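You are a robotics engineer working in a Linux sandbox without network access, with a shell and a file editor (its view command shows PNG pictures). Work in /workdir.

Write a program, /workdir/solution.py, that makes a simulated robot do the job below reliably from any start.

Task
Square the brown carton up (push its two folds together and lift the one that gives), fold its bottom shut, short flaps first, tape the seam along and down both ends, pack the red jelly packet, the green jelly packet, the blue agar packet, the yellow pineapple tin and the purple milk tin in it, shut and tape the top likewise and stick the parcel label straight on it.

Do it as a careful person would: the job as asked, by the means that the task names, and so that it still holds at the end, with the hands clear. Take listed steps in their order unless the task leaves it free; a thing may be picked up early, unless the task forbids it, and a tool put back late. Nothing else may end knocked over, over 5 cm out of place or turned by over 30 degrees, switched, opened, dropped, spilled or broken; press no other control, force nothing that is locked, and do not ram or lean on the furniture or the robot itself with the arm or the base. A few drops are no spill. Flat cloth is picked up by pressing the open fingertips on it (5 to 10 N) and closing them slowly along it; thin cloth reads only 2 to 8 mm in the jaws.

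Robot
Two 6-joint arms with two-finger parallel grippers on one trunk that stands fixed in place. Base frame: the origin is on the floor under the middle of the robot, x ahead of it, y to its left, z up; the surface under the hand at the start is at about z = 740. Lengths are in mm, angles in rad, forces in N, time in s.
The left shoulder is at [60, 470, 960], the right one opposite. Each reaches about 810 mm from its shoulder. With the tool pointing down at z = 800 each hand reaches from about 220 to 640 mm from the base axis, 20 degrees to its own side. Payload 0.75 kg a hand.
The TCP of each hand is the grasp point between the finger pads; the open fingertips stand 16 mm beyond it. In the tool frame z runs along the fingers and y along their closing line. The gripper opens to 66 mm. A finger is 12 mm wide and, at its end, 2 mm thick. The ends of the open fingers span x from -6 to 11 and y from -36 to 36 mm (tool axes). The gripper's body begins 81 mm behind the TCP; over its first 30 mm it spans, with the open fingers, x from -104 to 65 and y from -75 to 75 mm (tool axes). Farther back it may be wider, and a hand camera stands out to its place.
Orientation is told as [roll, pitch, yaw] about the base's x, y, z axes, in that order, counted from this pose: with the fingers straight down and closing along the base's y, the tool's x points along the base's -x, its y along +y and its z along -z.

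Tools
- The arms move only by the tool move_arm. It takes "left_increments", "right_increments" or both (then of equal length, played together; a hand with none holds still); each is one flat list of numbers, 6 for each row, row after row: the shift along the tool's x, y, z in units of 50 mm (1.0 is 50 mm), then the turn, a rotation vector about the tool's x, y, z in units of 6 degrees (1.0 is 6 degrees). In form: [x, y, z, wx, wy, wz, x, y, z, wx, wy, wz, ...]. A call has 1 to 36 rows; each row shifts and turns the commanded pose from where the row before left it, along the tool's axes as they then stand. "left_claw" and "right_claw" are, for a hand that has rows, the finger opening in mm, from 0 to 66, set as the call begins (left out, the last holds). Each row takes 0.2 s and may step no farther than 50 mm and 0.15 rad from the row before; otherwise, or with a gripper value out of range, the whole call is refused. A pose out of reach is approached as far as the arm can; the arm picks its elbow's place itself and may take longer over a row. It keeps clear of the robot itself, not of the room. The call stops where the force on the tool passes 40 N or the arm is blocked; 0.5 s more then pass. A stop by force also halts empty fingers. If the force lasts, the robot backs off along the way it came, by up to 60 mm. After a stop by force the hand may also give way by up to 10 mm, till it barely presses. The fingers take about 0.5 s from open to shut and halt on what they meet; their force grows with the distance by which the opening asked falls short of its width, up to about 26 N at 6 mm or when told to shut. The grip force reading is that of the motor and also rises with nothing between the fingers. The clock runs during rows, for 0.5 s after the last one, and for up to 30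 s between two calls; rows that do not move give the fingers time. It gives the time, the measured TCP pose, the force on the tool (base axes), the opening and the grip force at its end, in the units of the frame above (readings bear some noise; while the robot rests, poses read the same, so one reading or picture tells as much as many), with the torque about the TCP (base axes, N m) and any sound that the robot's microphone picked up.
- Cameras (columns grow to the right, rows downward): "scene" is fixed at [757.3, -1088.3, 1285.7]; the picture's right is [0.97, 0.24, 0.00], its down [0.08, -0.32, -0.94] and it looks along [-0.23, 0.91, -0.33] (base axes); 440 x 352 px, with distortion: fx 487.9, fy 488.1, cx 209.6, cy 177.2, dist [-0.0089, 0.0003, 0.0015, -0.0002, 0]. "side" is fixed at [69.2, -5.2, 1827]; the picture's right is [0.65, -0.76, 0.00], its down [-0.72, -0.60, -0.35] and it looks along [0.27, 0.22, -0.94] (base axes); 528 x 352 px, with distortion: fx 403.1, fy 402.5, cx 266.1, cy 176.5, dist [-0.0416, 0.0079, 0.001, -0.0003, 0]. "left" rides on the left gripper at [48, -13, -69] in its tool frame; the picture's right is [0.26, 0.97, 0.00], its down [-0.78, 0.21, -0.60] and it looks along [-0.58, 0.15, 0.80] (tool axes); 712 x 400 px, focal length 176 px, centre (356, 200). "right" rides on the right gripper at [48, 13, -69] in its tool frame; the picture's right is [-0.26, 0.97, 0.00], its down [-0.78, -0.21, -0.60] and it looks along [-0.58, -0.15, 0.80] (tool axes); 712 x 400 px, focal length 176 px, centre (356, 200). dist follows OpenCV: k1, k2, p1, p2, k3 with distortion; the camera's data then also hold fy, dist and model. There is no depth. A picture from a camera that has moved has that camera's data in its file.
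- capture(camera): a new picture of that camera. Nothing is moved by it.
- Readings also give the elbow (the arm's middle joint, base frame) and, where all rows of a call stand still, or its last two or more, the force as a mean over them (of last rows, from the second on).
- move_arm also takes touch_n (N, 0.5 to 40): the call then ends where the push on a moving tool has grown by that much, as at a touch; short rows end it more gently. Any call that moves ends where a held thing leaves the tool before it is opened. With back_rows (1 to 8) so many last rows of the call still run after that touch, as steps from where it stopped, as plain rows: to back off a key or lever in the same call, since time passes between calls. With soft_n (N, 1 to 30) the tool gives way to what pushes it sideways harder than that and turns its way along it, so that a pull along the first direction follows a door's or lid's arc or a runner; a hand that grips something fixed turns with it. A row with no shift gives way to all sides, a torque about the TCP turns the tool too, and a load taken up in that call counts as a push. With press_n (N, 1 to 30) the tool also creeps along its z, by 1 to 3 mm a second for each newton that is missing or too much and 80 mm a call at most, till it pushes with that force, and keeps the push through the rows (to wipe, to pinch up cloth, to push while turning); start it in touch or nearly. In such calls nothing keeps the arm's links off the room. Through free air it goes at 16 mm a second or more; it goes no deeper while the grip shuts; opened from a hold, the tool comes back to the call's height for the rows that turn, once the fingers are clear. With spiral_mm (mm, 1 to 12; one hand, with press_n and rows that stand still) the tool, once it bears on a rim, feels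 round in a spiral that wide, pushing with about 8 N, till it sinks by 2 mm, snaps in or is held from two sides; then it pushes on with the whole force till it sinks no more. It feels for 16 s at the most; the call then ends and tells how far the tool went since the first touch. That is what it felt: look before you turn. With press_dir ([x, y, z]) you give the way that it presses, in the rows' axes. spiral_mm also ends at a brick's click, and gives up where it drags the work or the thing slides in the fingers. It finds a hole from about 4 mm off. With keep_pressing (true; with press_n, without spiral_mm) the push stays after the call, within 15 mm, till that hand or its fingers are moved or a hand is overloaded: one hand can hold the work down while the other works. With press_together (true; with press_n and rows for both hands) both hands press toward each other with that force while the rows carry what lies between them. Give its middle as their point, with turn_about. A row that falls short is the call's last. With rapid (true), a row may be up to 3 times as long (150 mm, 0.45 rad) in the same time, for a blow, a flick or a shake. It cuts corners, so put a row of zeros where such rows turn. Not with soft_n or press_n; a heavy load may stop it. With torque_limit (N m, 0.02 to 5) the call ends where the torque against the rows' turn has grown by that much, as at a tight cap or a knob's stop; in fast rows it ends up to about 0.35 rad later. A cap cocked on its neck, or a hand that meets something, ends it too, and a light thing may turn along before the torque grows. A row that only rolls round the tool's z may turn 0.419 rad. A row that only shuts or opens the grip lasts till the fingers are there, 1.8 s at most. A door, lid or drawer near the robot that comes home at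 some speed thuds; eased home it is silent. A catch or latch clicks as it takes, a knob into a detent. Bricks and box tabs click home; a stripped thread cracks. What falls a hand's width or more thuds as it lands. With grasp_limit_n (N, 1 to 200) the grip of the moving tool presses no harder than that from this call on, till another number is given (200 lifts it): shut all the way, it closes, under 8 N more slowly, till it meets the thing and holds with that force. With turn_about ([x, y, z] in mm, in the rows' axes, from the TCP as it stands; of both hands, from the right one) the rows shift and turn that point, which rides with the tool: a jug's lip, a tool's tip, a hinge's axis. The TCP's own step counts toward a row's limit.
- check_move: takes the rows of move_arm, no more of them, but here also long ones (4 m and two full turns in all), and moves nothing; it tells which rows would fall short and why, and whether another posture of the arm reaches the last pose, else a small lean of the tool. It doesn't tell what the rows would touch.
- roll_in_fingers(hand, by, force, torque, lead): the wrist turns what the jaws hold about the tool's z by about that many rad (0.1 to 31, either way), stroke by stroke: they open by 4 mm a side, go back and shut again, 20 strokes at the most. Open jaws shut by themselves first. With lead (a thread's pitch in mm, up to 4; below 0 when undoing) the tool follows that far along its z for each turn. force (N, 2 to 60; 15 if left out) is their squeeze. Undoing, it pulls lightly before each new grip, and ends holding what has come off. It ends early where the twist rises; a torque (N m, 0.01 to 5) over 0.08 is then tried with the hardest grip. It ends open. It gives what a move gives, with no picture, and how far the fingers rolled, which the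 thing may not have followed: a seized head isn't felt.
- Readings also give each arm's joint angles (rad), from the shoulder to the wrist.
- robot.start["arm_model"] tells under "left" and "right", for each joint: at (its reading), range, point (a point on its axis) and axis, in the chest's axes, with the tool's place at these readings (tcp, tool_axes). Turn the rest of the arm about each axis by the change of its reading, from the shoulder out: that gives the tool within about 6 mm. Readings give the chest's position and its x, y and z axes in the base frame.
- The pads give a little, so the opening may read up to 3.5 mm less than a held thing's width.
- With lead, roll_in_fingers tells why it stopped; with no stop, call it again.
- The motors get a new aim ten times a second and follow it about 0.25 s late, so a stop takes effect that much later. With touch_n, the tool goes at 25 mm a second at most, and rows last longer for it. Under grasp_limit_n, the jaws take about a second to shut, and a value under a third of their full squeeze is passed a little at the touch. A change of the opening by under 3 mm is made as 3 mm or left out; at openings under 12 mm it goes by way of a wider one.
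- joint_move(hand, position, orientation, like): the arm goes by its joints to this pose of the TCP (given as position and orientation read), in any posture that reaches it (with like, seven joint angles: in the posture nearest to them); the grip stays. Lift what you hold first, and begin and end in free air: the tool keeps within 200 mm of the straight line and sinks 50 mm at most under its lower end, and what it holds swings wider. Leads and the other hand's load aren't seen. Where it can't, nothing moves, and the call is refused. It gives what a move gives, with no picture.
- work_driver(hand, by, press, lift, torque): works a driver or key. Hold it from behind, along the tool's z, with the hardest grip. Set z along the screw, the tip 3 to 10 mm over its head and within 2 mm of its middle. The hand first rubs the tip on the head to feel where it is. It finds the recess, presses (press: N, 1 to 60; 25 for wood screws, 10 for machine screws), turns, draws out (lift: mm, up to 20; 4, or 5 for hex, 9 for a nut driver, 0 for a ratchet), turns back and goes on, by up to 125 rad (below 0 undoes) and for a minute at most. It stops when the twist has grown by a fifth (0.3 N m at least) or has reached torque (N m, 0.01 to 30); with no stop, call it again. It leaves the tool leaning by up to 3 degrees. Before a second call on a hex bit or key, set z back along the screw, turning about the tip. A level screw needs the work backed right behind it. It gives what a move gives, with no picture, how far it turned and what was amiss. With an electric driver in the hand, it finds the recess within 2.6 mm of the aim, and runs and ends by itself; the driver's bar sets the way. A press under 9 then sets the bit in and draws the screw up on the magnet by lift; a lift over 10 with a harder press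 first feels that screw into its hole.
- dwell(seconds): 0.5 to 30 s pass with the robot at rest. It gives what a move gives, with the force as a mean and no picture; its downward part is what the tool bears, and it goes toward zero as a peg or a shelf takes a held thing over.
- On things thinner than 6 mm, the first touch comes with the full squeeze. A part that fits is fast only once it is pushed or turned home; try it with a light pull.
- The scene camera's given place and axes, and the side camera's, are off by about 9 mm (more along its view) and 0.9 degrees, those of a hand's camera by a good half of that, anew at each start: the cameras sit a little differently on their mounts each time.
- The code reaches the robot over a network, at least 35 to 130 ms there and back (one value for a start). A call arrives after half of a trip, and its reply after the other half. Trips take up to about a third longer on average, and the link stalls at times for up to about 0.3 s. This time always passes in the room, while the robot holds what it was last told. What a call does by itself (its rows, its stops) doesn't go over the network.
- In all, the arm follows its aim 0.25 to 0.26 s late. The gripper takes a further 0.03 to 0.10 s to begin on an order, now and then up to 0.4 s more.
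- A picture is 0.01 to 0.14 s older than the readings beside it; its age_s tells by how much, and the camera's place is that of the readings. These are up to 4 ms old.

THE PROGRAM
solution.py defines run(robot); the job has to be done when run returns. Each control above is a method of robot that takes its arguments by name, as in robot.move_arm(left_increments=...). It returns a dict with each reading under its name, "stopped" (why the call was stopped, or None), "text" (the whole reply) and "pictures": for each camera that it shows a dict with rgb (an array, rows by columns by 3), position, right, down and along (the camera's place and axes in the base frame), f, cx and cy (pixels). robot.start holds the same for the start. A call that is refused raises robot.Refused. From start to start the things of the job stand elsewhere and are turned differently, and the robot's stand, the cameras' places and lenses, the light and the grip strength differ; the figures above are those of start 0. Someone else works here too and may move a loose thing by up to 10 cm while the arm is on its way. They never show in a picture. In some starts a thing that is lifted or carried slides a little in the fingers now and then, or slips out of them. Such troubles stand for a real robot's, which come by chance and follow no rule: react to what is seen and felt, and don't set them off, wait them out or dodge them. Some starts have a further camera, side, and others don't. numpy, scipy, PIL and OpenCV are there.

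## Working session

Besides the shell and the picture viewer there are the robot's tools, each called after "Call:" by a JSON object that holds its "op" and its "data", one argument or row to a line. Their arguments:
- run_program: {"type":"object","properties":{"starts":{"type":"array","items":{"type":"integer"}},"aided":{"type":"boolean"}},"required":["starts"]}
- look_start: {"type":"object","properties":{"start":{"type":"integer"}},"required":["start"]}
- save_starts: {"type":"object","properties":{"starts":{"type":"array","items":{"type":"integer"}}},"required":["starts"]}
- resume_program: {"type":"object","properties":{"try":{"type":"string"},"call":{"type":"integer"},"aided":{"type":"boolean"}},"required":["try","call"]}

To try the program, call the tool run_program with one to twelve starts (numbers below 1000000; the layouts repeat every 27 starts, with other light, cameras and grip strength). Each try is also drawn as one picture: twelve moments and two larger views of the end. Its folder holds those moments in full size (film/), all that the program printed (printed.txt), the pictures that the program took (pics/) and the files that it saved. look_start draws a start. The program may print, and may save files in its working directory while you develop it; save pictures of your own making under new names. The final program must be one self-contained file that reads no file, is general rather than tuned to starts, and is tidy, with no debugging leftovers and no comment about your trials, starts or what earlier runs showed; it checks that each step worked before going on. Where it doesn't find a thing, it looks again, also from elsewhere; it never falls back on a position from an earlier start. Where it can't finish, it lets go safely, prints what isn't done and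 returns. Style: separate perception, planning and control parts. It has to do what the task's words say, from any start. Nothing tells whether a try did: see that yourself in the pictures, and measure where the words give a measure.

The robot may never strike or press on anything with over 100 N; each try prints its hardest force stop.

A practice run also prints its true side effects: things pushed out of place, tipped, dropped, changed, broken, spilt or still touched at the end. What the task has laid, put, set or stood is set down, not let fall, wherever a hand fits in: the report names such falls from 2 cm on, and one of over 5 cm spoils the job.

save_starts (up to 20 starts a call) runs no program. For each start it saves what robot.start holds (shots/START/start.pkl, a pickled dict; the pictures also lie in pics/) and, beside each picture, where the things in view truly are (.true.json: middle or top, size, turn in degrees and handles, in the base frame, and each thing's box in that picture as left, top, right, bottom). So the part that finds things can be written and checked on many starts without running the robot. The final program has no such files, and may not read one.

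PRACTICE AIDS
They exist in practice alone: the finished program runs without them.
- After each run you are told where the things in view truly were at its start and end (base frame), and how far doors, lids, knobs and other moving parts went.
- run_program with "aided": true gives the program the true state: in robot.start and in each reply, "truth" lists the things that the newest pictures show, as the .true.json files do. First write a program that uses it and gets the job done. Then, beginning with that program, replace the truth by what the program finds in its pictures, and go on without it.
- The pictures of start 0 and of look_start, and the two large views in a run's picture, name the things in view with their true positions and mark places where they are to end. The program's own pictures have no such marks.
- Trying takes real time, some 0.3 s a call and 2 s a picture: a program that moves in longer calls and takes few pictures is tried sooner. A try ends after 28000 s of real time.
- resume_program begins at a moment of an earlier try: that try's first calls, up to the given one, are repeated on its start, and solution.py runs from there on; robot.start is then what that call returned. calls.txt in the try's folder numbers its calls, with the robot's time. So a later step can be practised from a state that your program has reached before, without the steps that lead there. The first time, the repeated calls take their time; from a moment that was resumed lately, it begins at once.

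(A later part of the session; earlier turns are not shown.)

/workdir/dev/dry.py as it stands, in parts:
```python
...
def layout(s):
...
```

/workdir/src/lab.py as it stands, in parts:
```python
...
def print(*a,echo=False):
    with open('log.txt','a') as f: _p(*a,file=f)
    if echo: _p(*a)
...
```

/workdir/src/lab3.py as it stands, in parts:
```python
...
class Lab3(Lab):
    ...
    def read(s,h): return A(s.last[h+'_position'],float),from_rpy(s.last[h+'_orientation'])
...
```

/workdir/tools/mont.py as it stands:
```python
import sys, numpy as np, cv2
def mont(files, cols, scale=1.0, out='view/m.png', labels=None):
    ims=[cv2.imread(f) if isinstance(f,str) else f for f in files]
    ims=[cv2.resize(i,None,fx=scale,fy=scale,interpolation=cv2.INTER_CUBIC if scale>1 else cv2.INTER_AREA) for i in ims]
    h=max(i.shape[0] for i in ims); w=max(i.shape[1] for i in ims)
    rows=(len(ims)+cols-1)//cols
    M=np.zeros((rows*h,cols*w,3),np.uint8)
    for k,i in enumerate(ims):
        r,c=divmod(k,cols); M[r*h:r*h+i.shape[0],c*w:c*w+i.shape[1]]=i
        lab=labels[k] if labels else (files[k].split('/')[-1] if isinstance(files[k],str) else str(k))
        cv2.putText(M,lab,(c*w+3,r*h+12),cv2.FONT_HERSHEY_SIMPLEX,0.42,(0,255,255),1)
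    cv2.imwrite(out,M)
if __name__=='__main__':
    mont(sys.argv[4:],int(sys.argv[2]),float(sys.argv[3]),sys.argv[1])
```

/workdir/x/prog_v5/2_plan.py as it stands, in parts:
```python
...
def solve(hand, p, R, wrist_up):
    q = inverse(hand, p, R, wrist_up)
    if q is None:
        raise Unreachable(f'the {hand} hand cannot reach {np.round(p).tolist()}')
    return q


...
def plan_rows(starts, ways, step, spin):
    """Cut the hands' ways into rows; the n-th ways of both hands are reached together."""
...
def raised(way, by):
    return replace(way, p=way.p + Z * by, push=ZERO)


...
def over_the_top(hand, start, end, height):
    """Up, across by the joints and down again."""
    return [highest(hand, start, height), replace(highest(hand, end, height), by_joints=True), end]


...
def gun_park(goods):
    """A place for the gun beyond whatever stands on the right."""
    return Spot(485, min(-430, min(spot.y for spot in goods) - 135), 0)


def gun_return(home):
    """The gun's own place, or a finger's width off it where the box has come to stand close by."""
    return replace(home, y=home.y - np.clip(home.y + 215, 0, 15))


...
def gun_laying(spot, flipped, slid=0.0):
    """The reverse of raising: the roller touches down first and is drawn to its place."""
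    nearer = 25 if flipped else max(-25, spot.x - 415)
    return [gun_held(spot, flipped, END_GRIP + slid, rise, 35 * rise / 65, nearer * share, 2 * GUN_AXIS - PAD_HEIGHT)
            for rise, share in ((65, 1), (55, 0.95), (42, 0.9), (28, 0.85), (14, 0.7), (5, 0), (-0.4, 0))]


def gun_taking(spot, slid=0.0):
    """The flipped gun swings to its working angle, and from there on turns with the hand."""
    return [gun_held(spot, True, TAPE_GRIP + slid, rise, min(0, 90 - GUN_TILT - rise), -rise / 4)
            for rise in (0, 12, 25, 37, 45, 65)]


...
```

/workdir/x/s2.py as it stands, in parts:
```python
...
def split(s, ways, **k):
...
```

```bash
cd /workdir && sed -n 380,740p prog/4_job.py
```

```text
        """The fingers stand open astride the upright short flaps: take the box to the work place."""
        arms, start, middle = self.arms, self.box.spot, self.box.middle
        arms.move(pinch(start, middle))
        self.pinch_flaps()
        arms.move(carrying(start, WORK, middle), step=10)
        self.box = Box(WORK, middle)
        arms.move(pinch(WORK, middle - 2), step=5)
        arms.stay(HANDS, 4, claw=30)
        arms.move(pinch(WORK, middle, beyond=45))

    def centre_box(self, flaps, distance=18, angle=6, kind='card'):
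        """Bring the box back to the work place if it has strayed from it."""
        def act(number):
            box = self.box
            if flaps == UPRIGHT:
                arms.travel(pinch(box.spot, box.middle, beyond=50), box.top + 120, claw=44)
                self.carry_box()
            elif flaps == SPLAYED:
                arms.travel(in_corners(box.spot, 130, 32), CARRYING, claw=4)
                arms.move(sliding(box.spot, WORK), step=7)
            else:
                ways = shifting(box, WORK)
                arms.travel(ways[0], box.top + 120, claw=OPEN)
                arms.move(both(ways[1:]), step=8)
            self.box = replace(box, spot=WORK)

        def done():
            self.see_box(flaps, kind=kind)
            return self.box.spot.is_near(WORK, distance, angle)
        arms = self.arms
        if not self.box.spot.is_near(WORK, distance, angle):
            self.repeat('the box cannot be brought to the work place', act, done)

    def crease_short_flaps(self):
        """Push them in and pinch them against their walls, so that they stay down."""
        def act(number):
            nonlocal pinched
            pinched, angles = False, self.flaps[1::2]
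            self.centre_box(UPRIGHT if max(angles) < 15 else self.flaps)
            arms.travel(firsts(self.box.straddling(OVER_SHORT_FLAP)), 255, claw=OPEN)
            arms.move(self.box.straddling(SHORT_FLAP_IN if min(angles) < 40 else SHORT_FLAP_DOWN), step=12, hold=1)
            if max(arms.lag(hand)[2] for hand in HANDS) < 16:
                arms.stay(HANDS, 11, claw=0, grip=LIGHT)
                pinched = max(map(arms.gap, HANDS)) < 3 * BOARD
                arms.stay(HANDS, 4, claw=50)
            arms.move(self.box.straddling(OFF_SHORT_FLAP), step=15)

        def done():
            """The outline tells only whether a flap leans in; that it is creased has to be felt."""
            self.see_box(*((0, right, 0, left) for right in (90, 10) for left in (90, 10)))
            return pinched and min(self.flaps[1::2]) > 45
        arms, pinched = self.arms, False
        self.repeat('the short flaps do not stay down', act, done, 2 * TRIES)

    def fold_bottom(self):
        def act(number):
            if max(self.flaps[::2]) < 20:
                self.crease_short_flaps()
            self.centre_box(self.flaps, 30, 8)
            outside = {hand: outside_long(self.box, hand, 100, 56) for hand in HANDS}
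            arms.travel(firsts(outside), 270, claw=4)
            arms.move(outside, step=15)
            arms.move({hand: folding_long(self.box, hand, 0) for hand in HANDS}, step=7)
            self.let_long_flaps_go()
        arms = self.arms
        self.repeat('the long flaps do not fold', act, self.long_flaps_folded, TRIES + 1)

    def let_long_flaps_go(self):
        self.arms.wait(5)
        self.arms.move({hand: off_long(self.box, hand) for hand in HANDS}, step=10)

    def long_flaps_folded(self):
        self.see_box(AJAR, *HALF_FOLDED)
        return min(self.flaps[::2]) > 38 and min(self.flaps[1::2]) > 45

    # ---- Taping ------------------------------------------------------------------------

    def take_gun(self):
        """Pick the gun up and see how it lies in the fingers."""
        arms = self.arms
        self.ready_gun()
        self.grasp_gun(to_handle(self.gun, True, TAPE_GRIP))
        taking = gun_taking(self.gun)
        arms.move({'right': taking[1:-1]}, step=15)
        arms.stay(['right'], 3, claw=0, grip=FIRM)
        arms.move({'right': taking[-1]}, step=15)
        arms.carry('right', Load(GUN_WEIGHT, GUN_MIDDLE))
        self.set_down = partial(self.put_gun_down, rescue=True)
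        arms.move({'right': [raised(taking[-1], 40), gun_upright(self.gun), SHOWING_GUN]}, step=20, hold=1)
        self.hold = self.search(lambda views: find_hold(views, arms.pose('right')), gun_glance, 290, TRIES)
        self.check_gun()
        if not self.hold or not fit_to_tape(self.hold):
            raise Mishap('the gun lies badly in the fingers')
        arms.carry('right', Load(GUN_WEIGHT, GUN_MIDDLE, self.hold.roller))

    def put_gun_down(self, rescue=False):
        self.lower_gun(lambda slid: gun_taking(self.gun_place, slid)[::-1], self.gun_place, True, rescue)

    def draw_tape(self, number):
        def roll(states, **options):
            arms.move({'right': rolling(box, self.hold, states)}, **options)
        arms, box = self.arms, self.box
        onto_first_end, up_first_end = on_first_end(arms.grip('right'), number)
        arms.travel({'left': landing(box)[0]}, box.top + 100, claw=OPEN)
        arms.move({'left': landing(box)[1:]}, step=6, spin=3.5)
        roll(to_first_end(box))
        roll(onto_first_end, step=5, hold=3)
        swing = swing_after(arms.lag('right') @ box.spot.U)
        roll(up_first_end, step=6)
        self.hold = self.hold.swung(swing)
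        roll(OVER_FIRST_EDGE, step=6)
        roll(ONTO_SEAM, step=4, hold=2)
        roll(SEAM_START, step=7)
        arms.move({'left': making_way(box)}, step=10)
        roll(ALONG_SEAM, step=7)
        arms.move({'left': steadying(box)[:2]}, step=15)
        arms.move({'left': steadying(box)[2:]}, step=4)
        roll(DOWN_SECOND_END, step=5)
        roll(CUTTING, step=5, spin=3)
        roll(OFF_SECOND_END, step=15)
        arms.move({'left': steadying(box)[1::-1]}, step=12)

    def tape(self):
        def act(number):
            kind = 'taped card' if number else 'card'
            self.centre_box(self.flaps, 35, 8, kind)
            self.take_gun()
            self.see_box(self.flaps, kind=kind, hands=['left'])
            self.draw_tape(number)
            self.arms.move({'right': gun_upright(self.gun_place)}, step=20)
            self.put_gun_down()

        def done():
            if self.gun_astray:
                self.ready_gun()
            self.see_box(SHUT, AJAR, kind='taped card')
            box, views = self.box, self.views

            def taped(more):
                views.extend(more)
                return seam_is_taped(views, box.spot, box.top) and ends_are_taped(views, box.spot, box.top)
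            shut = np.mean(self.flaps[::2]) > 66
            return shut and self.search(taped, lambda n: end_glances(box, n), box.top + 45, 2)
        self.repeat('the tape does not hold', act, done, 2 * TRIES)

    # ---- Turning the box over and filling it -------------------------------------------

    def turn_box(self):
        def act(number):
            spot = self.box.spot
            ways = to_corners(spot)
            arms.travel(ways[0], 240, claw=OPEN)
            arms.move(both(ways[1:4]), spin=8)
            arms.move(both(ways[4:]), step=10)
            arms.move(by_corners(spot, STANDING, 0, 35, squeeze=12), hold=2)
            arms.move(turning_over(spot, WORK))
            self.box = replace(self.box, spot=turned_over(WORK))
            arms.move(by_corners(WORK, SITTING - 2, 180, -35, squeeze=12), step=5)
            arms.move(both(off_corners(WORK)[:2]), step=7)
            arms.move(off_corners(WORK)[2])

        def done():
            """The outline is the same either way up, but the tape shows only on the shut side."""
            self.box = Box(self.box.spot, SITTING)
            self.see_box(UPRIGHT, kind='taped card')
            return not shows_tape(self.views, self.box.spot, STANDING + SITTING)
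        arms = self.arms
        self.repeat('the box does not turn over', act, done)
        self.centre_box(UPRIGHT)

    def bend_out(self, long, start=20):
        ways = splaying(self.box, long, start)
        self.arms.travel(firsts(ways), 200, claw=4)
        self.arms.move({hand: w[1:-1] for hand, w in ways.items()}, step=8, hold=5)
        self.arms.move({hand: w[-1] for hand, w in ways.items()}, step=15)

    def splay(self):
        def act(number):
            self.bend_out(long=False)
            self.bend_out(long=True)

        def done():
            self.see_box(SPLAYED)
            return max(self.flaps) < -20
        self.repeat('the flaps do not stay out of the way', act, done)

    def see_good(self, good, astray):
        """Update its spot and give it as it lies; if it may have tumbled, look from high up first."""
        def glances(spot, number):
            way = picking(good, spot, [])
            return {nearer_hand(spot): glance(way.p, way.R, (0, 0, 85), number)}
        for number in range(TRIES):
            lying, spot = good, self.goods[good]
            if astray or number:
                lying, spot = find_fallen_good(self.sweep(LOOKOUTS, 290), good, self.gun)
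            if lying == good:
                spot = self.follow_up(lambda views, near: find_good(views, good, near), glances, spot, CARRYING)
            if spot:
                self.goods[good] = spot
                return lying
        raise Trouble(f'the {good.name} is not to be found')

    def pack(self, good):
        def act(number):
            nonlocal lying, released
            released = False
            self.centre_box(SPLAYED, 30, 9)
            lying = self.see_good(good, number > 0)
            spot = self.goods[good]
            hand = nearer_hand(spot)
            others = {other: place for other, place in self.goods.items() if other != good}
            way = picking(lying, spot, obstacles(others, self.label, self.gun, self.box))
            middle = way.R.T @ (spot.at(height=lying.height / 2) - way.p) * (1, 0, 1)
            arms.travel({hand: drawn_back(way, 55)}, 120 if lying == good else CARRYING, claw=opening_for(lying))
            arms.move({hand: way}, step=5, touch=BUMP)
            arms.stay([hand], 8, claw=0, grip=GENTLE)
            check_hold(hand)
            arms.carry(hand, Load(1))
            self.set_down = lambda: carry(hand, way)
            arms.move({hand: lifting(hand, way)}, step=30)
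            self.see_box(SPLAYED, hands=[other for other in HANDS if other != hand], afar=True)
            if not self.box.spot.is_near(WORK, 45, 14):
                raise Mishap('the box has moved')
            carry(hand, packing(self.box, lying, middle))
            released = True

        def carry(hand, way):
            check_hold(hand)
            arms.move({hand: over_the_top(hand, arms.goal(hand), raised(way, 50), CARRYING)}, step=30, spin=7)
            arms.move({hand: way}, step=10)
            self.set_down = None
            arms.carry(hand)
            held = arms.gap(hand)
            arms.stay([hand], 3, claw=min(max(held, lying.width) + 6, OPEN))
            if arms.gap(hand) < held + 2:
                raise Mishap('the fingers do not open')
            arms.move({hand: [drawn_back(way, 30), highest(hand, way, 190)]}, step=20)

        def check_hold(hand):
            if not -6 < arms.gap(hand) - lying.width < 9:
                raise Mishap(f'the fingers do not hold the {good.name}')

        def done():
            """It shows in the box, or it was held till the fingers opened in a box that has stayed put."""
            before = self.box.spot
            self.see_box(SPLAYED, hands=[nearer_hand(self.goods[good])])
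            spot = self.box.spot
            return shows_in_box(self.views, lying, spot) or released and (spot.is_near(before, 15, 8) or self.search(
                lambda views: shows_in_box(views, lying, spot), lambda n: box_glance(spot, 150, n), 195))
        arms, lying, released = self.arms, good, False
        self.repeat(f'the {good.name} cannot be packed', act, done, 2 * TRIES)
        del self.goods[good]

    def fill(self):
        self.splay()
        for good in GOODS:
            self.pack(good)

    def hold_short_flaps(self):
        """They spring back, so the right hand stays on them."""
        arms, box = self.arms, self.box
        short = folding_short(box)
        arms.travel(firsts(short), 210, claw=4)
        arms.move({hand: ways[1] for hand, ways in short.items()})
        arms.move({hand: ways[2:] for hand, ways in short.items()}, step=10, hold=10)
        arms.move(off_short(box), step=15)
        arms.move({'right': bridging(box)[:2]}, claw=OPEN)
        arms.move({'right': bridging(box)[2:]}, step=8)

    def hold_far_flap(self):
        """A long flap that meets a short one's edge stops the hand, or pushes the box away."""
        arms = self.arms
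        half_way, down = holding_far_long(self.box)
        arms.move({'left': to_far_long(self.box)}, step=20)
        before = arms.view('right')
        arms.move({'left': half_way}, step=8)
        if np.linalg.norm(arms.lag('left')) > 16 or has_slid(before, arms.view('right')):
            raise Mishap('a long flap jams')
        arms.move({'left': down}, step=8)

    def fold_top(self):
        def act(number):
            if number:
                self.centre_box(self.flaps, 26, 6)
                self.bend_out(long=True, start=36)
                self.see_box(*HALF_FOLDED)
            self.hold_short_flaps()
            self.hold_far_flap()
            arms.move({'right': off_bridge(self.box)}, step=15)
            arms.move({'right': outside_long(self.box, 'right', 165, 20)[1]}, claw=4)
            arms.move({'right': folding_long(self.box, 'right', -60)}, step=8)
            self.let_long_flaps_go()
        arms = self.arms
        self.see_box(SPLAYED)
        self.centre_box(SPLAYED, 26, 6)
        self.repeat('the flaps do not fold', act, self.long_flaps_folded, TRIES + 1)

    # ---- The label ---------------------------------------------------------------------

    def see_label(self):
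        def glances(spot, number):
            return {'left': glance(spot.at(height=FEEDER), aim(spot.yaw, 30), (0, 0, 90), number)}
        for _ in range(TRIES):
            found = self.follow_up(sought_label().find, glances, self.label, 220)
            if found:
                self.label = found
                return
            self.label = next(iter(sought_label().guess(self.sweep(LOOKOUTS, 290))), self.label)
        raise Trouble('the label is not to be found')

    def stick_label(self):
        def act(number):
            box = self.box
            self.see_label()
            peel, lay = peeling(self.label), laying_label(box)
            arms.travel({'left': peel[0]}, 170, claw=24)
            arms.move({'left': peel[1]}, step=8)
            arms.stay(['left'], 8, claw=0, grip=FIRM)
            arms.move({'left': peel[2:]}, step=7)
            arms.move({'left': lay[0], 'right': ready_to_dab(box)}, claw={'right': 44})
            arms.move({'left': lay[1:5]}, step=5)
            arms.move({'right': raised(dabbing(box, 28)[0], 45)})
            arms.move({'right': dabbing(box, 28)}, step=5)
            arms.move({'left': lay[5]}, claw=12, hold=3)
            arms.move({'left': lay[6:]}, step=8)
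            arms.move({'right': dabbing(box, -28)}, step=5)
            arms.shift('right', 100 * Z)

        def stuck():
            box = self.box
            sought = sought_label(box.top, range(-90, 90, 6))
            return self.search(lambda views: sought.find(views, box.spot),
                               lambda n: {'right': box_glance(box.spot, box.top, n)['right']}, box.top + 100, TRIES)
        arms = self.arms
        self.see_box(SHUT, kind='taped card')
        self.centre_box(SHUT, 35, 8, 'taped card')
        arms.rest('right')
        label = self.repeat('the label is not on the box', act, stuck)
        arms.rest(*HANDS)
        if abs(wrap(label.yaw - self.box.spot.yaw, 0, 180)) > 10:
            raise Trouble('the label sticks askew')


def run(robot):
    job = Job(robot)
    steps = job.steps()
    for number, (name, step) in enumerate(steps):
        try:
            step()
        except (Trouble, ArithmeticError, ValueError) as trouble:
            job.let_go()
            print(f'Could not {name}: {trouble}.')
            print('Not done:', '; '.join(name for name, _ in steps[number:]) + '.')
            return
    print('The box is packed, taped and labelled.')
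```

```bash
cd /workdir && cat prog/3_control.py && cat dev/harness.py && cat dev/dry.py
```

```text
# ======================================================================================
# Control
# ======================================================================================

JOINT_STIFFNESS = vec(75, 270, 200, 75, 150, 11) * 1000
MAX_ROWS = 36


class Stopped(Mishap):
    """The robot refused a move or ended it early."""


@dataclass
class Load:
    """What a hand carries, and the point at which it pushes (tool axes)."""
    weight: float = 0.0
    middle: np.ndarray = field(default_factory=ZERO.copy)
    contact: np.ndarray = field(default_factory=ZERO.copy)


class Arm:
    """Turns true joint angles and wanted pushes into commands for one soft arm."""

    def __init__(self, hand, calibration):
        self.hand = hand
        self.calibration = calibration
        self.load = Load()
        self.command = self.goal = self.drag = None

    def true_joints(self, reply):
        return read_joints(reply, self.hand) + self.calibration.joints(self.hand)

    def reset(self, reply):
        """After a stop the arm is told to stay where it is."""
        self.goal, self.drag = Row(self.true_joints(reply), ZERO), np.zeros(6)
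        self.command = self.command_for(self.goal)

    def lead(self, posture, q):
        """How far the command has to lie ahead to make up for sag and friction."""
        upper, fore = np.sin(q[1] + ELBOW_OFFSET), np.sin(q[1] + q[2])
        along = posture.axes @ np.cross(Z, posture.R[:, 2])
        across = posture.axes @ np.cross(Z, posture.R[:, 0])
        sag = vec(0, -17.3 * upper - 8.9 * fore - 3.4 * along[1], -6.9 * fore - 4.9 * along[2],
                  -6.8 * along[3] + 3.4 * across[3], -4.2 * along[4] + 2 * across[4], 0)
        friction = vec(2, 6.5 + 13 * abs(upper), 7 + 2 * along[2], 3.5, 3.5, 3.5)
        return (sag + friction * self.drag) / 1000

    def command_for(self, row):
        posture = forward(self.hand, row.q)
        lift = self.load.weight * Z
        torque = (np.cross(posture.R @ self.load.contact, row.push)
                  + np.cross(posture.R @ self.load.middle, lift))
        give = posture.jacobian(posture.p).T @ np.r_[row.push + lift, torque] / JOINT_STIFFNESS
        q = row.q - self.calibration.joints(self.hand) + self.lead(posture, row.q) + give
        aimed = forward(self.hand, q)
        return aimed.p, aimed.R

    def advance(self, row):
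        """The shift and turn, in the robot's units, that lead on to this row."""
        self.drag = np.clip(self.drag + (row.q - self.goal.q) / 0.004, -1, 1)
        (p0, R0), (p1, R1) = self.command, self.command_for(row)
        shift, spin = R0.T @ (p1 - p0), rotvec(R0.T @ R1)
        shift *= min(1, 49.5 / max(np.linalg.norm(shift), 1e-9))
        spin *= min(1, 0.148 / max(np.linalg.norm(spin), 1e-9))
        self.command, self.goal = (p0 + R0 @ shift, R0 @ turn(spin)), row
        return [*(shift / 50), *(spin / (6 * DEG))]


class Arms:
    """Both arms: plays planned ways and tells how they went."""

    def __init__(self, robot, calibration):
        self.robot = robot
        self.reply = robot.start
        self.arm = {hand: Arm(hand, calibration) for hand in HANDS}
        self.reset()

    def reset(self):
        for arm in self.arm.values():
            arm.reset(self.reply)

    def call(self, control, **arguments):
        try:
            self.reply = control(**arguments)
            reason = self.reply['stopped'] or next((key for key in self.reply if 'out of reach' in key), None)
        except self.robot.Refused as refusal:
            reason = f'refused: {refusal}'
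        if reason:
            self.reset()
            raise Stopped(reason)

    def pose(self, hand):
        return forward(hand, self.arm[hand].true_joints(self.reply))

    def goal(self, hand):
        row = self.arm[hand].goal
        posture = forward(hand, row.q)
        return Way(posture.p, posture.R, row.push, wrist_up=row.q[4] < 0)

    def lag(self, hand):
        """From where the hand should be to where it is."""
        return self.pose(hand).p - self.goal(hand).p

    def gap(self, hand):
        return self.reply[hand + '_finger_gap']

    def grip(self, hand):
        return self.reply[hand + '_finger_force']

    def carry(self, hand, load=None):
        self.arm[hand].load = load or Load()

    def jump(self, hand, q):
        """A move by the joints, after which the commanded pose is known."""
        arm = self.arm[hand]
        arm.goal, arm.drag = Row(q, ZERO), np.zeros(6)
        p, R = arm.command = arm.command_for(arm.goal)
        like = np.insert(for_hand(hand, q), 2, 0.0)
        angles = Rotation.from_matrix(R @ DOWN).as_euler('xyz')
        self.call(self.robot.joint_move, hand=hand, position=p.tolist(), orientation=angles.tolist(),
                  like=like.tolist())

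    def move(self, ways, step=25.0, spin=6.0, hold=0, claw=None, grip=None, touch=None):
        """Play ways ({hand: way or list}) together.

        claw is one opening or {hand: opening}; grip limits the squeeze; a push of touch stops the move.
        """
        rows = plan_rows({hand: self.arm[hand].goal for hand in ways}, ways, step, spin)
        options = {name: force for name, force in (('grasp_limit_n', grip), ('touch_n', touch)) if force}
        if claw is not None:
            openings = claw if isinstance(claw, dict) else dict.fromkeys(ways, claw)
            options.update({hand + '_claw': float(gap) for hand, gap in openings.items()})
        rows += rows[-1:] * hold
        for first in range(0, len(rows), MAX_ROWS):
            for hand in ways:
                options[hand + '_increments'] = [float(x) for row in rows[first:first + MAX_ROWS]
                                                 for x in self.arm[hand].advance(row[hand])]
            self.call(self.robot.move_arm, **options)

    def travel(self, ways, height, claw=None):
        """Go to poses by way of a height over the table; a wrist that has to flip does so up there."""
        for hand, way in ways.items():
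            if way.wrist_up != self.goal(hand).wrist_up:
                self.move({hand: highest(hand, self.goal(hand), height)})
                above = highest(hand, way, height)
                self.jump(hand, solve(hand, above.p, above.R, above.wrist_up))
        self.move({hand: over_the_top(hand, self.goal(hand), way, height) for hand, way in ways.items()},
                  step=40, spin=8, hold=1, claw=claw)

    def rest(self, *hands):
        self.travel({hand: at_joints(hand, REST) for hand in hands}, 290)

    def stay(self, hands, rows, claw=None, grip=None):
        self.move({hand: self.goal(hand) for hand in hands}, hold=rows - 1, claw=claw, grip=grip)

    def shift(self, hand, by, **options):
        goal = self.goal(hand)
        self.move({hand: replace(goal, p=goal.p + by, push=ZERO)}, **options)

    def wait(self, seconds):
        self.call(self.robot.dwell, seconds=seconds)

    def view(self, hand):
        picture = self.robot.capture(camera=hand)['pictures'][hand]
        return View(hand, read_joints(self.reply, hand), self.gap(hand), picture, self.arm[hand].calibration)


# ---------------------------------------------------------------- development harness
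import os, pickle, glob, time, builtins
np.set_printoptions(precision=1, suppress=True, linewidth=220)
def log(*a):
    if os.getcwd().startswith('/workdir/runs'):
        with open('log.txt', 'a') as f: builtins.print(*a, file=f)
    else: builtins.print(*a)
class Spy:
    def __init__(s, robot, n=0):
        s.r = robot; s.start = robot.start; s.n = n; s.Refused = robot.Refused; s.last = robot.start
        s.truth = {t['name']: t for t in robot.start.get('truth', [])}; s.seen = dict(s.truth); s.tag = ''; s.pic = 0
    def __getattr__(s, name):
        def call(**k):
            r = getattr(s.r, name)(**k); s.n += 1
            if name == 'capture':
                s.seen = {t['name']: t for t in r.get('truth', [])}; s.truth.update(s.seen)
                c = k['camera']; p = r['pictures'][c]
                with open('views.pkl', 'ab') as f:
                    pickle.dump(dict(n=s.n, cam=c, tag=s.tag, seen=s.seen, reply={a: b for a, b in s.last.items() if a not in ('pictures', 'truth', 'text', 'arm_model')}, pic={a: b for a, b in p.items() if a != 'rgb'}), f)
            else: s.last = r
            return r
        return call
_move = Arms.move
def _logged(s, ways, *a, **k):
    err = None
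    try: _move(s, ways, *a, **k)
    except Stopped as e: err = e
    r = s.reply; out = []
    for h in ways:
        P = s.pose(h); w = ways[h][-1] if isinstance(ways[h], list) else ways[h]
        out.append(f"{h[0]} {np.round(P.p).astype(int)} e{np.round(P.p - w.p).astype(int)} F{np.round(r[h + '_force']).astype(int)} g{r[h + '_finger_gap']:.0f}/{r[h + '_finger_force']:.0f}")
    log(f"#{s.robot.n} {s.robot.tag}", ' | '.join(out).replace('[ ', '[').replace('  ', ' ').replace('  ', ' '), r.get('heard') or '', 'STOP ' + str(err)[:110] if err else '')
    if err: raise err
Arms.move = _logged
def fmt(x):
    if isinstance(x, Spot): return '(%.0f,%.0f,%.0f)' % astuple(x)
    if isinstance(x, Fit): return f'{np.round(x.values).astype(int)} m{x.match:.2f} n{x.count} s{x.spread[:3].max():.1f}'
    return str(x)
_bf = best_fit
def best_fit(views, build, guesses, spread, kind, *a, **k):
    f = _bf(views, build, guesses, spread, kind, *a, **k); log('   fit', kind, fmt(f)); return f
WATCH = None
def carton_truth(T):
    t = T.get('brown carton') or dict(centre='', yaw=0, tilt='')
    g = lambda n: '%.0f' % T[n]['now'] if n in T else '?'
    return f"{t['centre']} y{t['yaw']:.0f} t{t['tilt']} sh {g('brown carton right wall')} " + ' '.join(e[0] + ':' + ','.join(g(f'brown carton {w} {e} flap') for w in ('front', 'right', 'back', 'left')) for e in ('bottom', 'top'))
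def peek(R, cam='scene'):
    R.capture(camera=cam); T = R.seen
    log('      T', carton_truth(T) if 'gun' not in R.tag else '', *[f"{n}{t['centre']} y{t['yaw']} t{t['tilt']}" for n, t in T.items() if WATCH and any(w in n for w in WATCH) and 'centre' in t and 'yaw' in t])
PEEK = set()
_mv = Arms.move
def _peeking(s, *a, **k):
    try: _mv(s, *a, **k)
    finally:
        if s.robot.tag in PEEK: peek(s.robot)
Arms.move = _peeking
_lg = Job.let_go
def _let_go(s):
    import sys; log('   LETGO', repr(sys.exc_info()[1])[:100]); _lg(s)
Job.let_go = _let_go
def _watch(name):
    f = globals()[name]
    def g(*a, **k):
        r = f(*a, **k)
        if not r if name != 'shows_tape' else r: log('   CHECK', name, r)
        return r
    globals()[name] = g
for _n in 'shows_in_box seam_is_taped ends_are_taped shows_tape fit_to_tape'.split(): _watch(_n)
def has_slid(before, after):
    v = cv2.matchTemplate(after.rgb[72:193, 252:458], before.rgb[90:175, 270:440], cv2.TM_CCOEFF_NORMED).max(); log('   SLID', round(v, 2)); return v < 0.6
def fingerprint(r): return np.r_[r['time'], r['left_position'], r['right_position']]
def develop(robot, stages, resume=None):
    R = Spy(robot); job = Job(R)
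    if robot.start['time'] > 0:
        best = None
        for f in sorted(glob.glob('/workdir/runs/*/after_*.pkl'))[-400:]:
            st = pickle.load(open(f, 'rb'))
            if 'print' in st: d = np.abs(st['print'] - fingerprint(robot.start)).sum()
            else:
                try: d = 0.3 + abs(float(open(os.path.dirname(f) + '/calls.txt').readlines()[st['n'] - 1].split()[1]) - robot.start['time'])
                except Exception: continue
            if best is None or d < best[0]: best = (d, f, st)
        d, f, state = best; done = f.split('after_')[1][:-4]; log('RESUMED', f[14:], round(d, 2))
        if d > 2: print('NO MATCH', d); return
        if done in stages: stages = stages[stages.index(done) + 1:]
        R.n = state['n']; job.calibration.__dict__.update(state['cal'])
        for k, v in state['job'].items(): setattr(job, k, thaw(v))
        for h in HANDS:
            a = job.arms.arm[h]; a.command, q, push, a.drag, load = state['arm'][h]; a.goal = Row(q, push); a.load = Load(*load)
    for name in stages:
        R.tag = name
        try: getattr(job, name.rstrip('12'))()
        except Trouble as e:
            log('TROUBLE', name, repr(e)); print('TROUBLE', name, repr(e)); peek(R); return job
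        log('DONE', name, R.n, carton_truth(R.truth)); print(name, R.n, end='; ')
        pickle.dump(dict(n=R.n, print=fingerprint(R.last), cal=job.calibration.__dict__, job={k: freeze(v) for k, v in job.__dict__.items() if k not in ('arms', 'calibration', 'views', 'set_down')},
                         arm={h: (a.command, a.goal.q, a.goal.push, a.drag, astuple(a.load)) for h, a in job.arms.arm.items()}), open(f'after_{name}.pkl', 'wb'))
    return job
def freeze(v):
    if isinstance(v, Box): return ('Box', (freeze(v.spot), v.middle))
    if isinstance(v, (Spot, Good, Hold)): return (type(v).__name__, astuple(v))
    if isinstance(v, dict): return ('dict', [(freeze(a), freeze(b)) for a, b in v.items()])
    return ('raw', v)
def thaw(v):
    if v[0] == 'Box': return Box(thaw(v[1][0]), v[1][1])
    return v[1] if v[0] == 'raw' else {thaw(a): thaw(b) for a, b in v[1]} if v[0] == 'dict' else globals()[v[0]](*v[1])
"""Plays the job on a perfect robot with nominal perception, for reach and clearance."""
exec(open('/workdir/dev/lib.py').read())
def layout(s):
    T={}
    for f in glob.glob(f'/workdir/shots/{s}/pics/*.true.json'):
        d=json.load(open(f)); d=d if isinstance(d,list) else d.get('things',d)
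        for t in d: T[t['name']]=t
    S=lambda t,dy=0:Spot(*t['centre'][:2],t['yaw']+dy)
    tin=S(T['purple milk tin']); y0=min(range(-365,-160,50),key=lambda y:abs(y-130-tin.y))
    return dict(goods={g:replace(S(T[g.name]),yaw=0) if g.lid else S(T[g.name]) for g in GOODS},label=S(T['parcel label'],90),
        gun=Spot(510 if tin.x>415 else 460,y0,10).shifted(v=-17),carton=S(T['brown carton']) if 'brown carton' in T else Spot(460,y0+335,-90))
class DryArms(Arms):
    def __init__(s,cal):
        s.arm={h:Arm(h,cal) for h in HANDS}; s.trace=[]; s.tag=''; s.sounds=[]; s.claw=dict.fromkeys(HANDS,66); s.calls=0
        for h in HANDS: s.arm[h].goal=Row(REST*(MIRROR if h=='left' else 1),ZERO)
    def pose(s,h): return forward(h,s.arm[h].goal.q)
    def gap(s,h): return s.claw[h]
    def view(s,h): s.calls+=1
    def wait(s,t): pass
    def jump(s,h,q):
        s.calls+=1; s.arm[h].goal=Row(q,ZERO); s.trace.append((s.tag,[0],{h:s.arm[h].goal.q for h in HANDS},dict(s.claw)))
    def move(s,ways,step=25.,spin=6.,hold=0,claw=None,grip=None,touch=None):
        if claw is not None: s.claw.update(claw if isinstance(claw,dict) else dict.fromkeys(ways,claw))
        s.calls+=1; f=sys._getframe(); ln=[]
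        while f: ln+=[f.f_lineno]*('4_job' in f.f_code.co_filename); f=f.f_back
        for row in plan_rows({h:s.arm[h].goal for h in ways},ways,step,spin):
            for h in ways: s.arm[h].goal=row[h]
            s.trace.append((s.tag,ln,{h:s.arm[h].goal.q for h in HANDS},dict(s.claw)))
exec(open('/workdir/dev/dryjob.py').read())
def hull(g):
    f=[(x,y*(g/2+t),z) for x in(-6,6) for y in(-1,1) for z,t in((16,2),(0,8),(-20,20),(-40,28))]
    return np.array(f+[(x,y,z) for x in(-30,0,30) for y in(-75,0,75) for z in(-81,-110)]+[(-104,y,z) for y in(-30,30) for z in(-85,-130)]+[(65,y,z) for y in(-30,30) for z in(-62,-110)]+[(x,y,z) for x in(-35,35) for y in(-35,35) for z in(-160,-220)],float)
def clear(job,L):
    out={}
    for tag,n,q,claw in job.arms.trace:
        P={h:forward(h,q[h]) for h in HANDS}; H={h:hull(claw[h])@P[h].R.T+P[h].p for h in HANDS}
        def note(k,v):
            if v<out.get((tag,k),(1e9,))[0]: out[tag,k]=(v,n)
        note('hands',np.linalg.norm(H['left'][:,None]-H['right'],axis=2).min()-10)
        for h in HANDS:
            note(h[0]+' reach',590-np.linalg.norm(P[h].pivots[3]-SHOULDER[h]))
            def boxd(S,half,top): d=np.abs((H[h]-S.at())@about(Z,S.yaw)-[0,0,top/2])-[*half,top/2]; return (np.linalg.norm(np.maximum(d,0),axis=1)+np.minimum(d.max(1),0)).min()
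            if 'label' not in tag: note(h[0]+' feeder',boxd(L['label'].shifted(u=12),(72,60),76))
            if tag in BEFORE:
                for g,S in L['goods'].items(): note(h[0]+' '+g.kind,boxd(S,(g.length/2,g.width/2),g.height))
            note(h[0]+' leaflet',(668+(H[h][:,2]-740)*.36-H[h][:,0])[H[h][:,2]<1015].min(initial=999))
            note(h[0]+' platform',boxd(Spot(100,0,0),(100,600),120))
    return out
if __name__=='__main__':
    worst={}
    for s in range(27):
        L=layout(s); job=DryJob(L)
        for name in sys.argv[1].split():
            job.arms.tag=name
            try: getattr(job,name.rstrip('12'))()
            except Trouble as e:
                import traceback; fr=[f for f in traceback.extract_tb(e.__traceback__) if '4_job' in f.filename]
                print(s,name,e,[f.lineno for f in fr]); break
        for k,(v,n) in clear(job,L).items():
            if v<worst.get(k,(1e9,))[0]: worst[k]=(v,s,n)
    for k,v in worst.items():
        if v[0]<15: print(k,'%.0f layout %d line %s'%v)
    print('calls',job.arms.calls,'rows',len(job.arms.trace))
```

```bash
cd /workdir && cat dev/lib.py | head -40 && cat dev/dryjob.py && cat > /tmp/gunreach.py <<'Q'
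import sys
src=open('/workdir/dev/dry.py').read().split("if __name__=='__main__':")[0]
exec(src)
def ok(ways,q0=None):
    try:
        start=Row(solve('right',ways[0].p,ways[0].R,False),ZERO)
        plan_rows({'right':start},{'right':ways[1:]},10,6); return True
    except Unreachable as e: return False
places=set()
for s in range(27):
    L=layout(s); P=gun_park(L['goods'].values()); H=gun_return(L['gun'])
    bad=[]
    for nm,spot,over in (('park F',P,True),('park U',P,False),('home U',H,False)):
        for slid in (0,30,60,85):
            lay=gun_laying(spot,over,slid); touch=raised(gun_laying(spot,over,0)[0],7 if over else 0)
            if not ok([raised(touch,50),touch,*lay[1:]]): bad.append((nm,slid,'lay'))
        for st,sn in ((Way(P.at(0,0,260),aim(0,15)),'P'),(Way(H.at(0,0,260),aim(0,15)),'H')):
            if not ok([st,*over_the_top('right',st,raised(touch,105),390),touch]): bad.append((nm,sn,'rescue'))
    for slid in (0,30,60,85):
        lay=gun_taking(P,slid)[::-1]; touch=raised(gun_taking(P,0)[-1],7)
        if not ok([raised(touch,50),touch,*lay[1:]]): bad.append(('put',slid))
    if not ok([SHOWING_GUN,*over_the_top('right',SHOWING_GUN,raised(touch,105),390),touch]): bad.append(('put','rescue'))
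    print(s,'park %.0f home (%.0f,%.0f)'%(P.y,H.x,H.y),bad)
Q
python3 /tmp/gunreach.py
```

```text
import sys,glob,json,pickle,time
for f in sorted(glob.glob('/workdir/prog/[0-9]_*.py')): exec(compile(open(f).read(),f,'exec'))
np.set_printoptions(precision=2,suppress=True,linewidth=220)
sys.path.insert(0,'/workdir/tools')
from mont import mont
def rdir(r,s='*'): return sorted(glob.glob(f'/workdir/runs/{r:03d}_start{s}'))[0]
def records(d):
    f=open(d+'/views.pkl','rb'); out=[]
    while True:
        try: out.append(pickle.load(f))
        except EOFError: break
    for cam in ('left','right','scene','side'):
        rs=[r for r in out if r['cam']==cam]; fs=sorted(glob.glob(f'{d}/pics/*_{cam}.png'),key=lambda f:int(f.split('/')[-1].split('_')[0]))
        for r,f in zip(rs[::-1],fs[::-1]): r['file']=f
    return out
def rgb(r): return cv2.imread(r['file'])[:,:,::-1].copy()
def mkview(r,cal):
    h=r['cam']; v=View(h,read_joints(r['reply'],h),r['reply'][h+'_finger_gap'],dict(r['pic'],rgb=rgb(r)),cal); v.rec=r; return v
def alltruth(recs):
    T={}
    for r in recs[::-1]: T.update(r['seen'])
    return T
def draw(view,model,kind=None,k=2,reach=3,crop=None):
    im=cv2.resize(view.rgb[:,:,::-1].astype(np.uint8),None,fx=k,fy=k,interpolation=cv2.INTER_CUBIC)
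    o=outline_of(view,model)
    cl=find_edges(view,o,kind,reach) if kind and len(o.part) else None
    for i,u in enumerate(o.pixels):
        c=(255,0,0) if cl is None or cl[2][i] else (0,255,0) if cl[1][i]>0 and abs(cl[0][i])<1.5 else (0,0,255)
        cv2.circle(im,tuple(np.rint((u+.5)*k*16-8).astype(int).tolist()),14,c,-1,cv2.LINE_AA,4)
    return im[:250*k] if crop is None else im[crop[1]*k:crop[3]*k,crop[0]*k:crop[2]*k]
SETS=[(74,7)]+[(75,s) for s in (42,56,64,72,48,79)]
def calof(d):
    cal=Calibration(); cal.__dict__.update(pickle.load(open(d+'/after_survey.pkl','rb'))['cal']); return cal
def jobof(d,stage): return pickle.load(open(f'{d}/after_{stage}.pkl','rb'))['job']
def clean_view(d,name,cal,ref):
    """A view from a clean run's picture; ref is a harness record of the same camera (for the mount)."""
    j=json.load(open(f'{d}/pics/{name}.json')); h=name.split('_')[1]; rv=mkview(ref,cal)
    A=Rotation.from_matrix(np.column_stack([j['right'],j['down'],j['along']])).as_matrix(); R=A@rv.mount_R.T
    q=inverse(h,np.array(j['position'])-R@rv.mount_p,R)
    return View(h,q,66,dict(j,rgb=cv2.imread(f'{d}/pics/{name}.png')[:,:,::-1].copy()),cal)
BEFORE='park_gun bring_carton square stand_up fold_bottom tape1 turn_box splay'.split()
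def find_box(views,guess,middle,looks,*a,**k): return Fit(np.r_[astuple(guess),90,looks[0]],ZERO,1,99)
def find_lying(views,near,shear): return Fit(np.r_[astuple(near),shear],ZERO,1,99)
def find_gun(views,near,flipped): return near,flipped
Sought.find=lambda s,views,near:near
def best_fit(views,build,guesses,*a,**k): return Fit(np.array(list(guesses)[0],float),ZERO,1,99)
shows_in_box=seam_is_taped=ends_are_taped=lambda *a:True
shows_tape=has_slid=lambda *a:False
class DryJob(Job):
    def __init__(s,L):
        globals()['Arms']=lambda r,c:DryArms(c); Job.__init__(s,None); s.__dict__.update(L); s.goods=dict(s.goods)
    def check_gun(s): pass
    def span(s): return 360 if np.linalg.norm(s.arms.arm['left'].goal.push)<16 else 300
    def look(s,ways,height=0):
        try: return Job.look(s,ways,height)
        except Unreachable as e: print('   look:',s.arms.tag,e); raise
    def let_go(s): raise Trouble('let go: %r'%sys.exc_info()[1])
def find_good(views,good,near): return near
DryArms.gap=lambda s,h: s.fake
DryArms.fake=3
_pack=Job.pack
def pack(s,g): s.arms.fake=g.width; _pack(s,g); s.arms.fake=3
Job.pack=pack
log=lambda *a:None

_stay=DryArms.stay
def stay(s,hands,rows,claw=None,grip=None):
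    _stay(s,hands,rows,claw,grip)
    if rows==3 and claw and claw>40: s.fake=claw
DryArms.stay=stay
DryArms.grip=lambda s,h: 26
0 park -432 home (463,-197) [('park F', 85, 'lay'), ('park F', 'P', 'rescue'), ('park F', 'H', 'rescue')]
1 park -527 home (463,-282) [('park F', 85, 'lay'), ('park F', 'P', 'rescue'), ('park F', 'H', 'rescue')]
2 park -477 home (463,-232) [('park F', 85, 'lay'), ('park F', 'P', 'rescue'), ('park F', 'H', 'rescue')]
3 park -433 home (513,-197) [('park F', 85, 'lay'), ('park F', 'P', 'rescue'), ('park F', 'H', 'rescue')]
4 park -636 home (463,-382) [('park F', 60, 'lay'), ('park F', 85, 'lay'), ('park F', 'P', 'rescue'), ('park F', 'H', 'rescue')]
5 park -570 home (463,-332) [('park F', 85, 'lay'), ('park F', 'P', 'rescue'), ('park F', 'H', 'rescue')]
6 park -563 home (463,-332) [('park F', 85, 'lay'), ('park F', 'P', 'rescue'), ('park F', 'H', 'rescue')]
7 park -631 home (463,-382) [('park F', 60, 'lay'), ('park F', 85, 'lay'), ('park F', 'P', 'rescue'), ('park F', 'H', 'rescue')]
8 park -565 home (463,-332) [('park F', 85, 'lay'), ('park F', 'P', 'rescue'), ('park F', 'H', 'rescue')]
9 park -585 home (463,-332) [('park F', 85, 'lay'), ('park F', 'P', 'rescue'), ('park F', 'H', 'rescue')]
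10 park -617 home (513,-382) [('park F', 85, 'lay'), ('park F', 'P', 'rescue'), ('park F', 'H', 'rescue')]
11 park -432 home (463,-197) [('park F', 85, 'lay'), ('park F', 'P', 'rescue'), ('park F', 'H', 'rescue')]
12 park -562 home (513,-332) [('park F', 85, 'lay'), ('park F', 'P', 'rescue'), ('park F', 'H', 'rescue')]
13 park -430 home (463,-197) [('park F', 85, 'lay'), ('park F', 'P', 'rescue'), ('park F', 'H', 'rescue')]
14 park -467 home (513,-232) [('park F', 85, 'lay'), ('park F', 'P', 'rescue'), ('park F', 'H', 'rescue')]
15 park -438 home (463,-197) [('park F', 85, 'lay'), ('park F', 'P', 'rescue'), ('park F', 'H', 'rescue')]
16 park -533 home (463,-282) [('park F', 85, 'lay'), ('park F', 'P', 'rescue'), ('park F', 'H', 'rescue')]
17 park -430 home (463,-197) [('park F', 85, 'lay'), ('park F', 'P', 'rescue'), ('park F', 'H', 'rescue')]
18 park -430 home (513,-197) [('park F', 85, 'lay'), ('park F', 'P', 'rescue'), ('park F', 'H', 'rescue')]
19 park -516 home (463,-282) [('park F', 85, 'lay'), ('park F', 'P', 'rescue'), ('park F', 'H', 'rescue')]
20 park -478 home (463,-232) [('park F', 85, 'lay'), ('park F', 'P', 'rescue'), ('park F', 'H', 'rescue')]
21 park -530 home (463,-282) [('park F', 85, 'lay'), ('park F', 'P', 'rescue'), ('park F', 'H', 'rescue')]
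22 park -628 home (463,-382) [('park F', 60, 'lay'), ('park F', 85, 'lay'), ('park F', 'P', 'rescue'), ('park F', 'H', 'rescue')]
23 park -530 home (463,-282) [('park F', 85, 'lay'), ('park F', 'P', 'rescue'), ('park F', 'H', 'rescue')]
24 park -471 home (463,-232) [('park F', 85, 'lay'), ('park F', 'P', 'rescue'), ('park F', 'H', 'rescue')]
25 park -622 home (463,-382) [('park F', 60, 'lay'), ('park F', 85, 'lay'), ('park F', 'P', 'rescue'), ('park F', 'H', 'rescue')]
26 park -581 home (463,-332) [('park F', 85, 'lay'), ('park F', 'P', 'rescue'), ('park F', 'H', 'rescue')]
```

```bash
cd /workdir && cat prog/0_base.py && ls runs | tail -30
```

```text
"""Square up, fold, tape, pack and label a carton with two arms.

Lengths are in mm, forces in N, joint angles in rad and all other angles in degrees.
The file has five parts: geometry, perception, planning, control and the job.
"""
from contextlib import suppress
from dataclasses import astuple, dataclass, field, replace
from functools import partial
from itertools import product
from typing import Callable

import cv2
import numpy as np
from scipy.ndimage import map_coordinates
from scipy.spatial.transform import Rotation

# ======================================================================================
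# Geometry
# ======================================================================================

DEG = np.pi / 180
X, Y, Z = np.eye(3)
ZERO = np.zeros(3)
HANDS = ('left', 'right')
SIDES = (('left', 1), ('right', -1))
TABLE, TABLE_EDGE = 740.0, 270.0
DOWN = np.diag([-1.0, 1.0, -1.0])


class Trouble(Exception):
    """A step can't be carried out, or didn't work."""


class Mishap(Trouble):
    """An attempt went wrong in a way that another one may put right."""


class Unreachable(Mishap):
    """A planned move lies beyond an arm's reach."""


def vec(*values):
    return np.array(values, float)


def unit(v):
    return v / np.linalg.norm(v)


def turn(rotvec):
    return cv2.Rodrigues(np.asarray(rotvec, float))[0]


def about(axis, degrees):
    return turn(axis * degrees * DEG)


def rotvec(R):
    return Rotation.from_matrix(R).as_rotvec()


def sin(degrees):
    return np.sin(degrees * DEG)


def cos(degrees):
    return np.cos(degrees * DEG)


def heading(v):
    return np.arctan2(v[1], v[0]) / DEG


def wrap(degrees, middle=0.0, period=360.0):
    """The equivalent angle that lies nearest to middle."""
    return middle + (degrees - middle + period / 2) % period - period / 2


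def aim(azimuth, tilt, roll=0.0):
    """Tool axes: fingers tilted from straight down toward an azimuth, then rolled."""
    return about(Z, azimuth) @ about(Y, -tilt) @ DOWN @ about(Z, roll)


@dataclass(frozen=True)
class Spot:
    """Where a thing stands on the table: u runs along it, v across it."""
    x: float
    y: float
    yaw: float

    @property
    def U(self):
        return vec(cos(self.yaw), sin(self.yaw), 0)

    @property
    def V(self):
        return vec(-sin(self.yaw), cos(self.yaw), 0)

    def at(self, u=0.0, v=0.0, height=0.0):
        return vec(self.x, self.y, TABLE + height) + u * self.U + v * self.V

    def local(self, point):
        return about(Z, -self.yaw) @ (point - self.at())

    def shifted(self, u=0.0, v=0.0, yaw=0.0):
        return Spot(*self.at(u, v)[:2], self.yaw + yaw)

    def toward(self, other, share):
        return Spot(self.x + (other.x - self.x) * share, self.y + (other.y - self.y) * share,
                    self.yaw + (other.yaw - self.yaw) * share)

    def distance(self, other):
        return np.hypot(self.x - other.x, self.y - other.y)

    def is_near(self, other, distance, angle):
        return self.distance(other) < distance and abs(self.yaw - other.yaw) < angle


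SHOULDER = {'left': vec(60, 470, 960), 'right': vec(60, -470, 960)}
JOINT_LOW = vec(-3.054, -1.815, 0.42, -3.054, -1.832, -3.054)
JOINT_HIGH = vec(3.054, 1.2217, 3.106, 3.054, 2.199, 3.054)
MIRROR = vec(-1, 1, 1, -1, 1, -1)
UPPER_ARM, FOREARM, HAND_LENGTH, ELBOW_OFFSET = 305.9, 300.0, 199.8, 0.196
FLANGE = np.array([[0, 0, 1.0], [0, 1, 0], [-1, 0, 0]])
TIP, OPEN = 16.0, 66


@dataclass
class Posture:
    """An arm at given joint angles."""
    p: np.ndarray
    R: np.ndarray
    axes: np.ndarray
    pivots: np.ndarray

    def jacobian(self, point):
        """How a point on the tool shifts, and the tool turns, with each joint."""
        return np.vstack([np.cross(self.axes, point - self.pivots).T, self.axes.T])


def forward(hand, q):
    base = turn(Z * q[0])
    lean = q[1] + ELBOW_OFFSET
    shoulder = SHOULDER[hand]
    elbow = shoulder + base @ vec(np.sin(lean), 0, np.cos(lean)) * UPPER_ARM
    forearm = base @ turn(Y * (q[1] + q[2] - np.pi / 2))
    wrist = elbow + FOREARM * forearm[:, 0]
    rolled = forearm @ turn(X * q[3])
    R = rolled @ turn(Y * q[4]) @ turn(X * q[5]) @ FLANGE
    axes = np.array([Z, base[:, 1], base[:, 1], forearm[:, 0], rolled[:, 1], R[:, 2]])
    pivots = np.array([shoulder, shoulder, elbow, wrist, wrist, wrist])
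    return Posture(wrist + HAND_LENGTH * R[:, 2], R, axes, pivots)


def inverse(hand, p, R, wrist_up=False):
    """Joint angles for a tool pose, or None where it is out of reach."""
    d = p - HAND_LENGTH * R[:, 2] - SHOULDER[hand]
    c = (d @ d - UPPER_ARM ** 2 - FOREARM ** 2) / (2 * UPPER_ARM * FOREARM)
    if abs(c) > 1:
        return None
    bend = np.arccos(c)
    q0 = np.arctan2(d[1], d[0])
    q1 = (np.arctan2(np.hypot(d[0], d[1]), d[2]) - ELBOW_OFFSET
          - np.arctan2(FOREARM * np.sin(bend), UPPER_ARM + FOREARM * c))
    q2 = bend + ELBOW_OFFSET
    M = (turn(Z * q0) @ turn(Y * (q1 + q2 - np.pi / 2))).T @ R @ FLANGE.T
    s = -1 if wrist_up else 1
    q = vec(q0, q1, q2, np.arctan2(s * M[1, 0], -s * M[2, 0]),
            s * np.arccos(np.clip(M[0, 0], -1, 1)), np.arctan2(s * M[0, 1], s * M[0, 2]))
    return q if np.all(q > JOINT_LOW + 0.02) and np.all(q < JOINT_HIGH - 0.02) else None


def for_hand(hand, q):
    """The left arm's joint angles are the right one's, mirrored."""
    return q * MIRROR if hand == 'left' else q


def read_joints(reply, hand):
    return for_hand(hand, np.delete(np.array(reply[hand + '_joint angles'], float), 2))
145_start1033
145_start1034
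145_start1035
145_start1036
145_start1037
145_start1038
145_start1039
145_start1040
145_start1041
146_start1032
146_start1033
147_start1032
148_start1033
149_start1033
150_start1032
151_start1032
152_start1032
153_start1033
154_start1042
154_start1043
154_start1044
154_start1045
154_start1046
154_start1047
154_start1048
154_start1049
154_start1050
154_start1051
155_start1044
156_start1044
```

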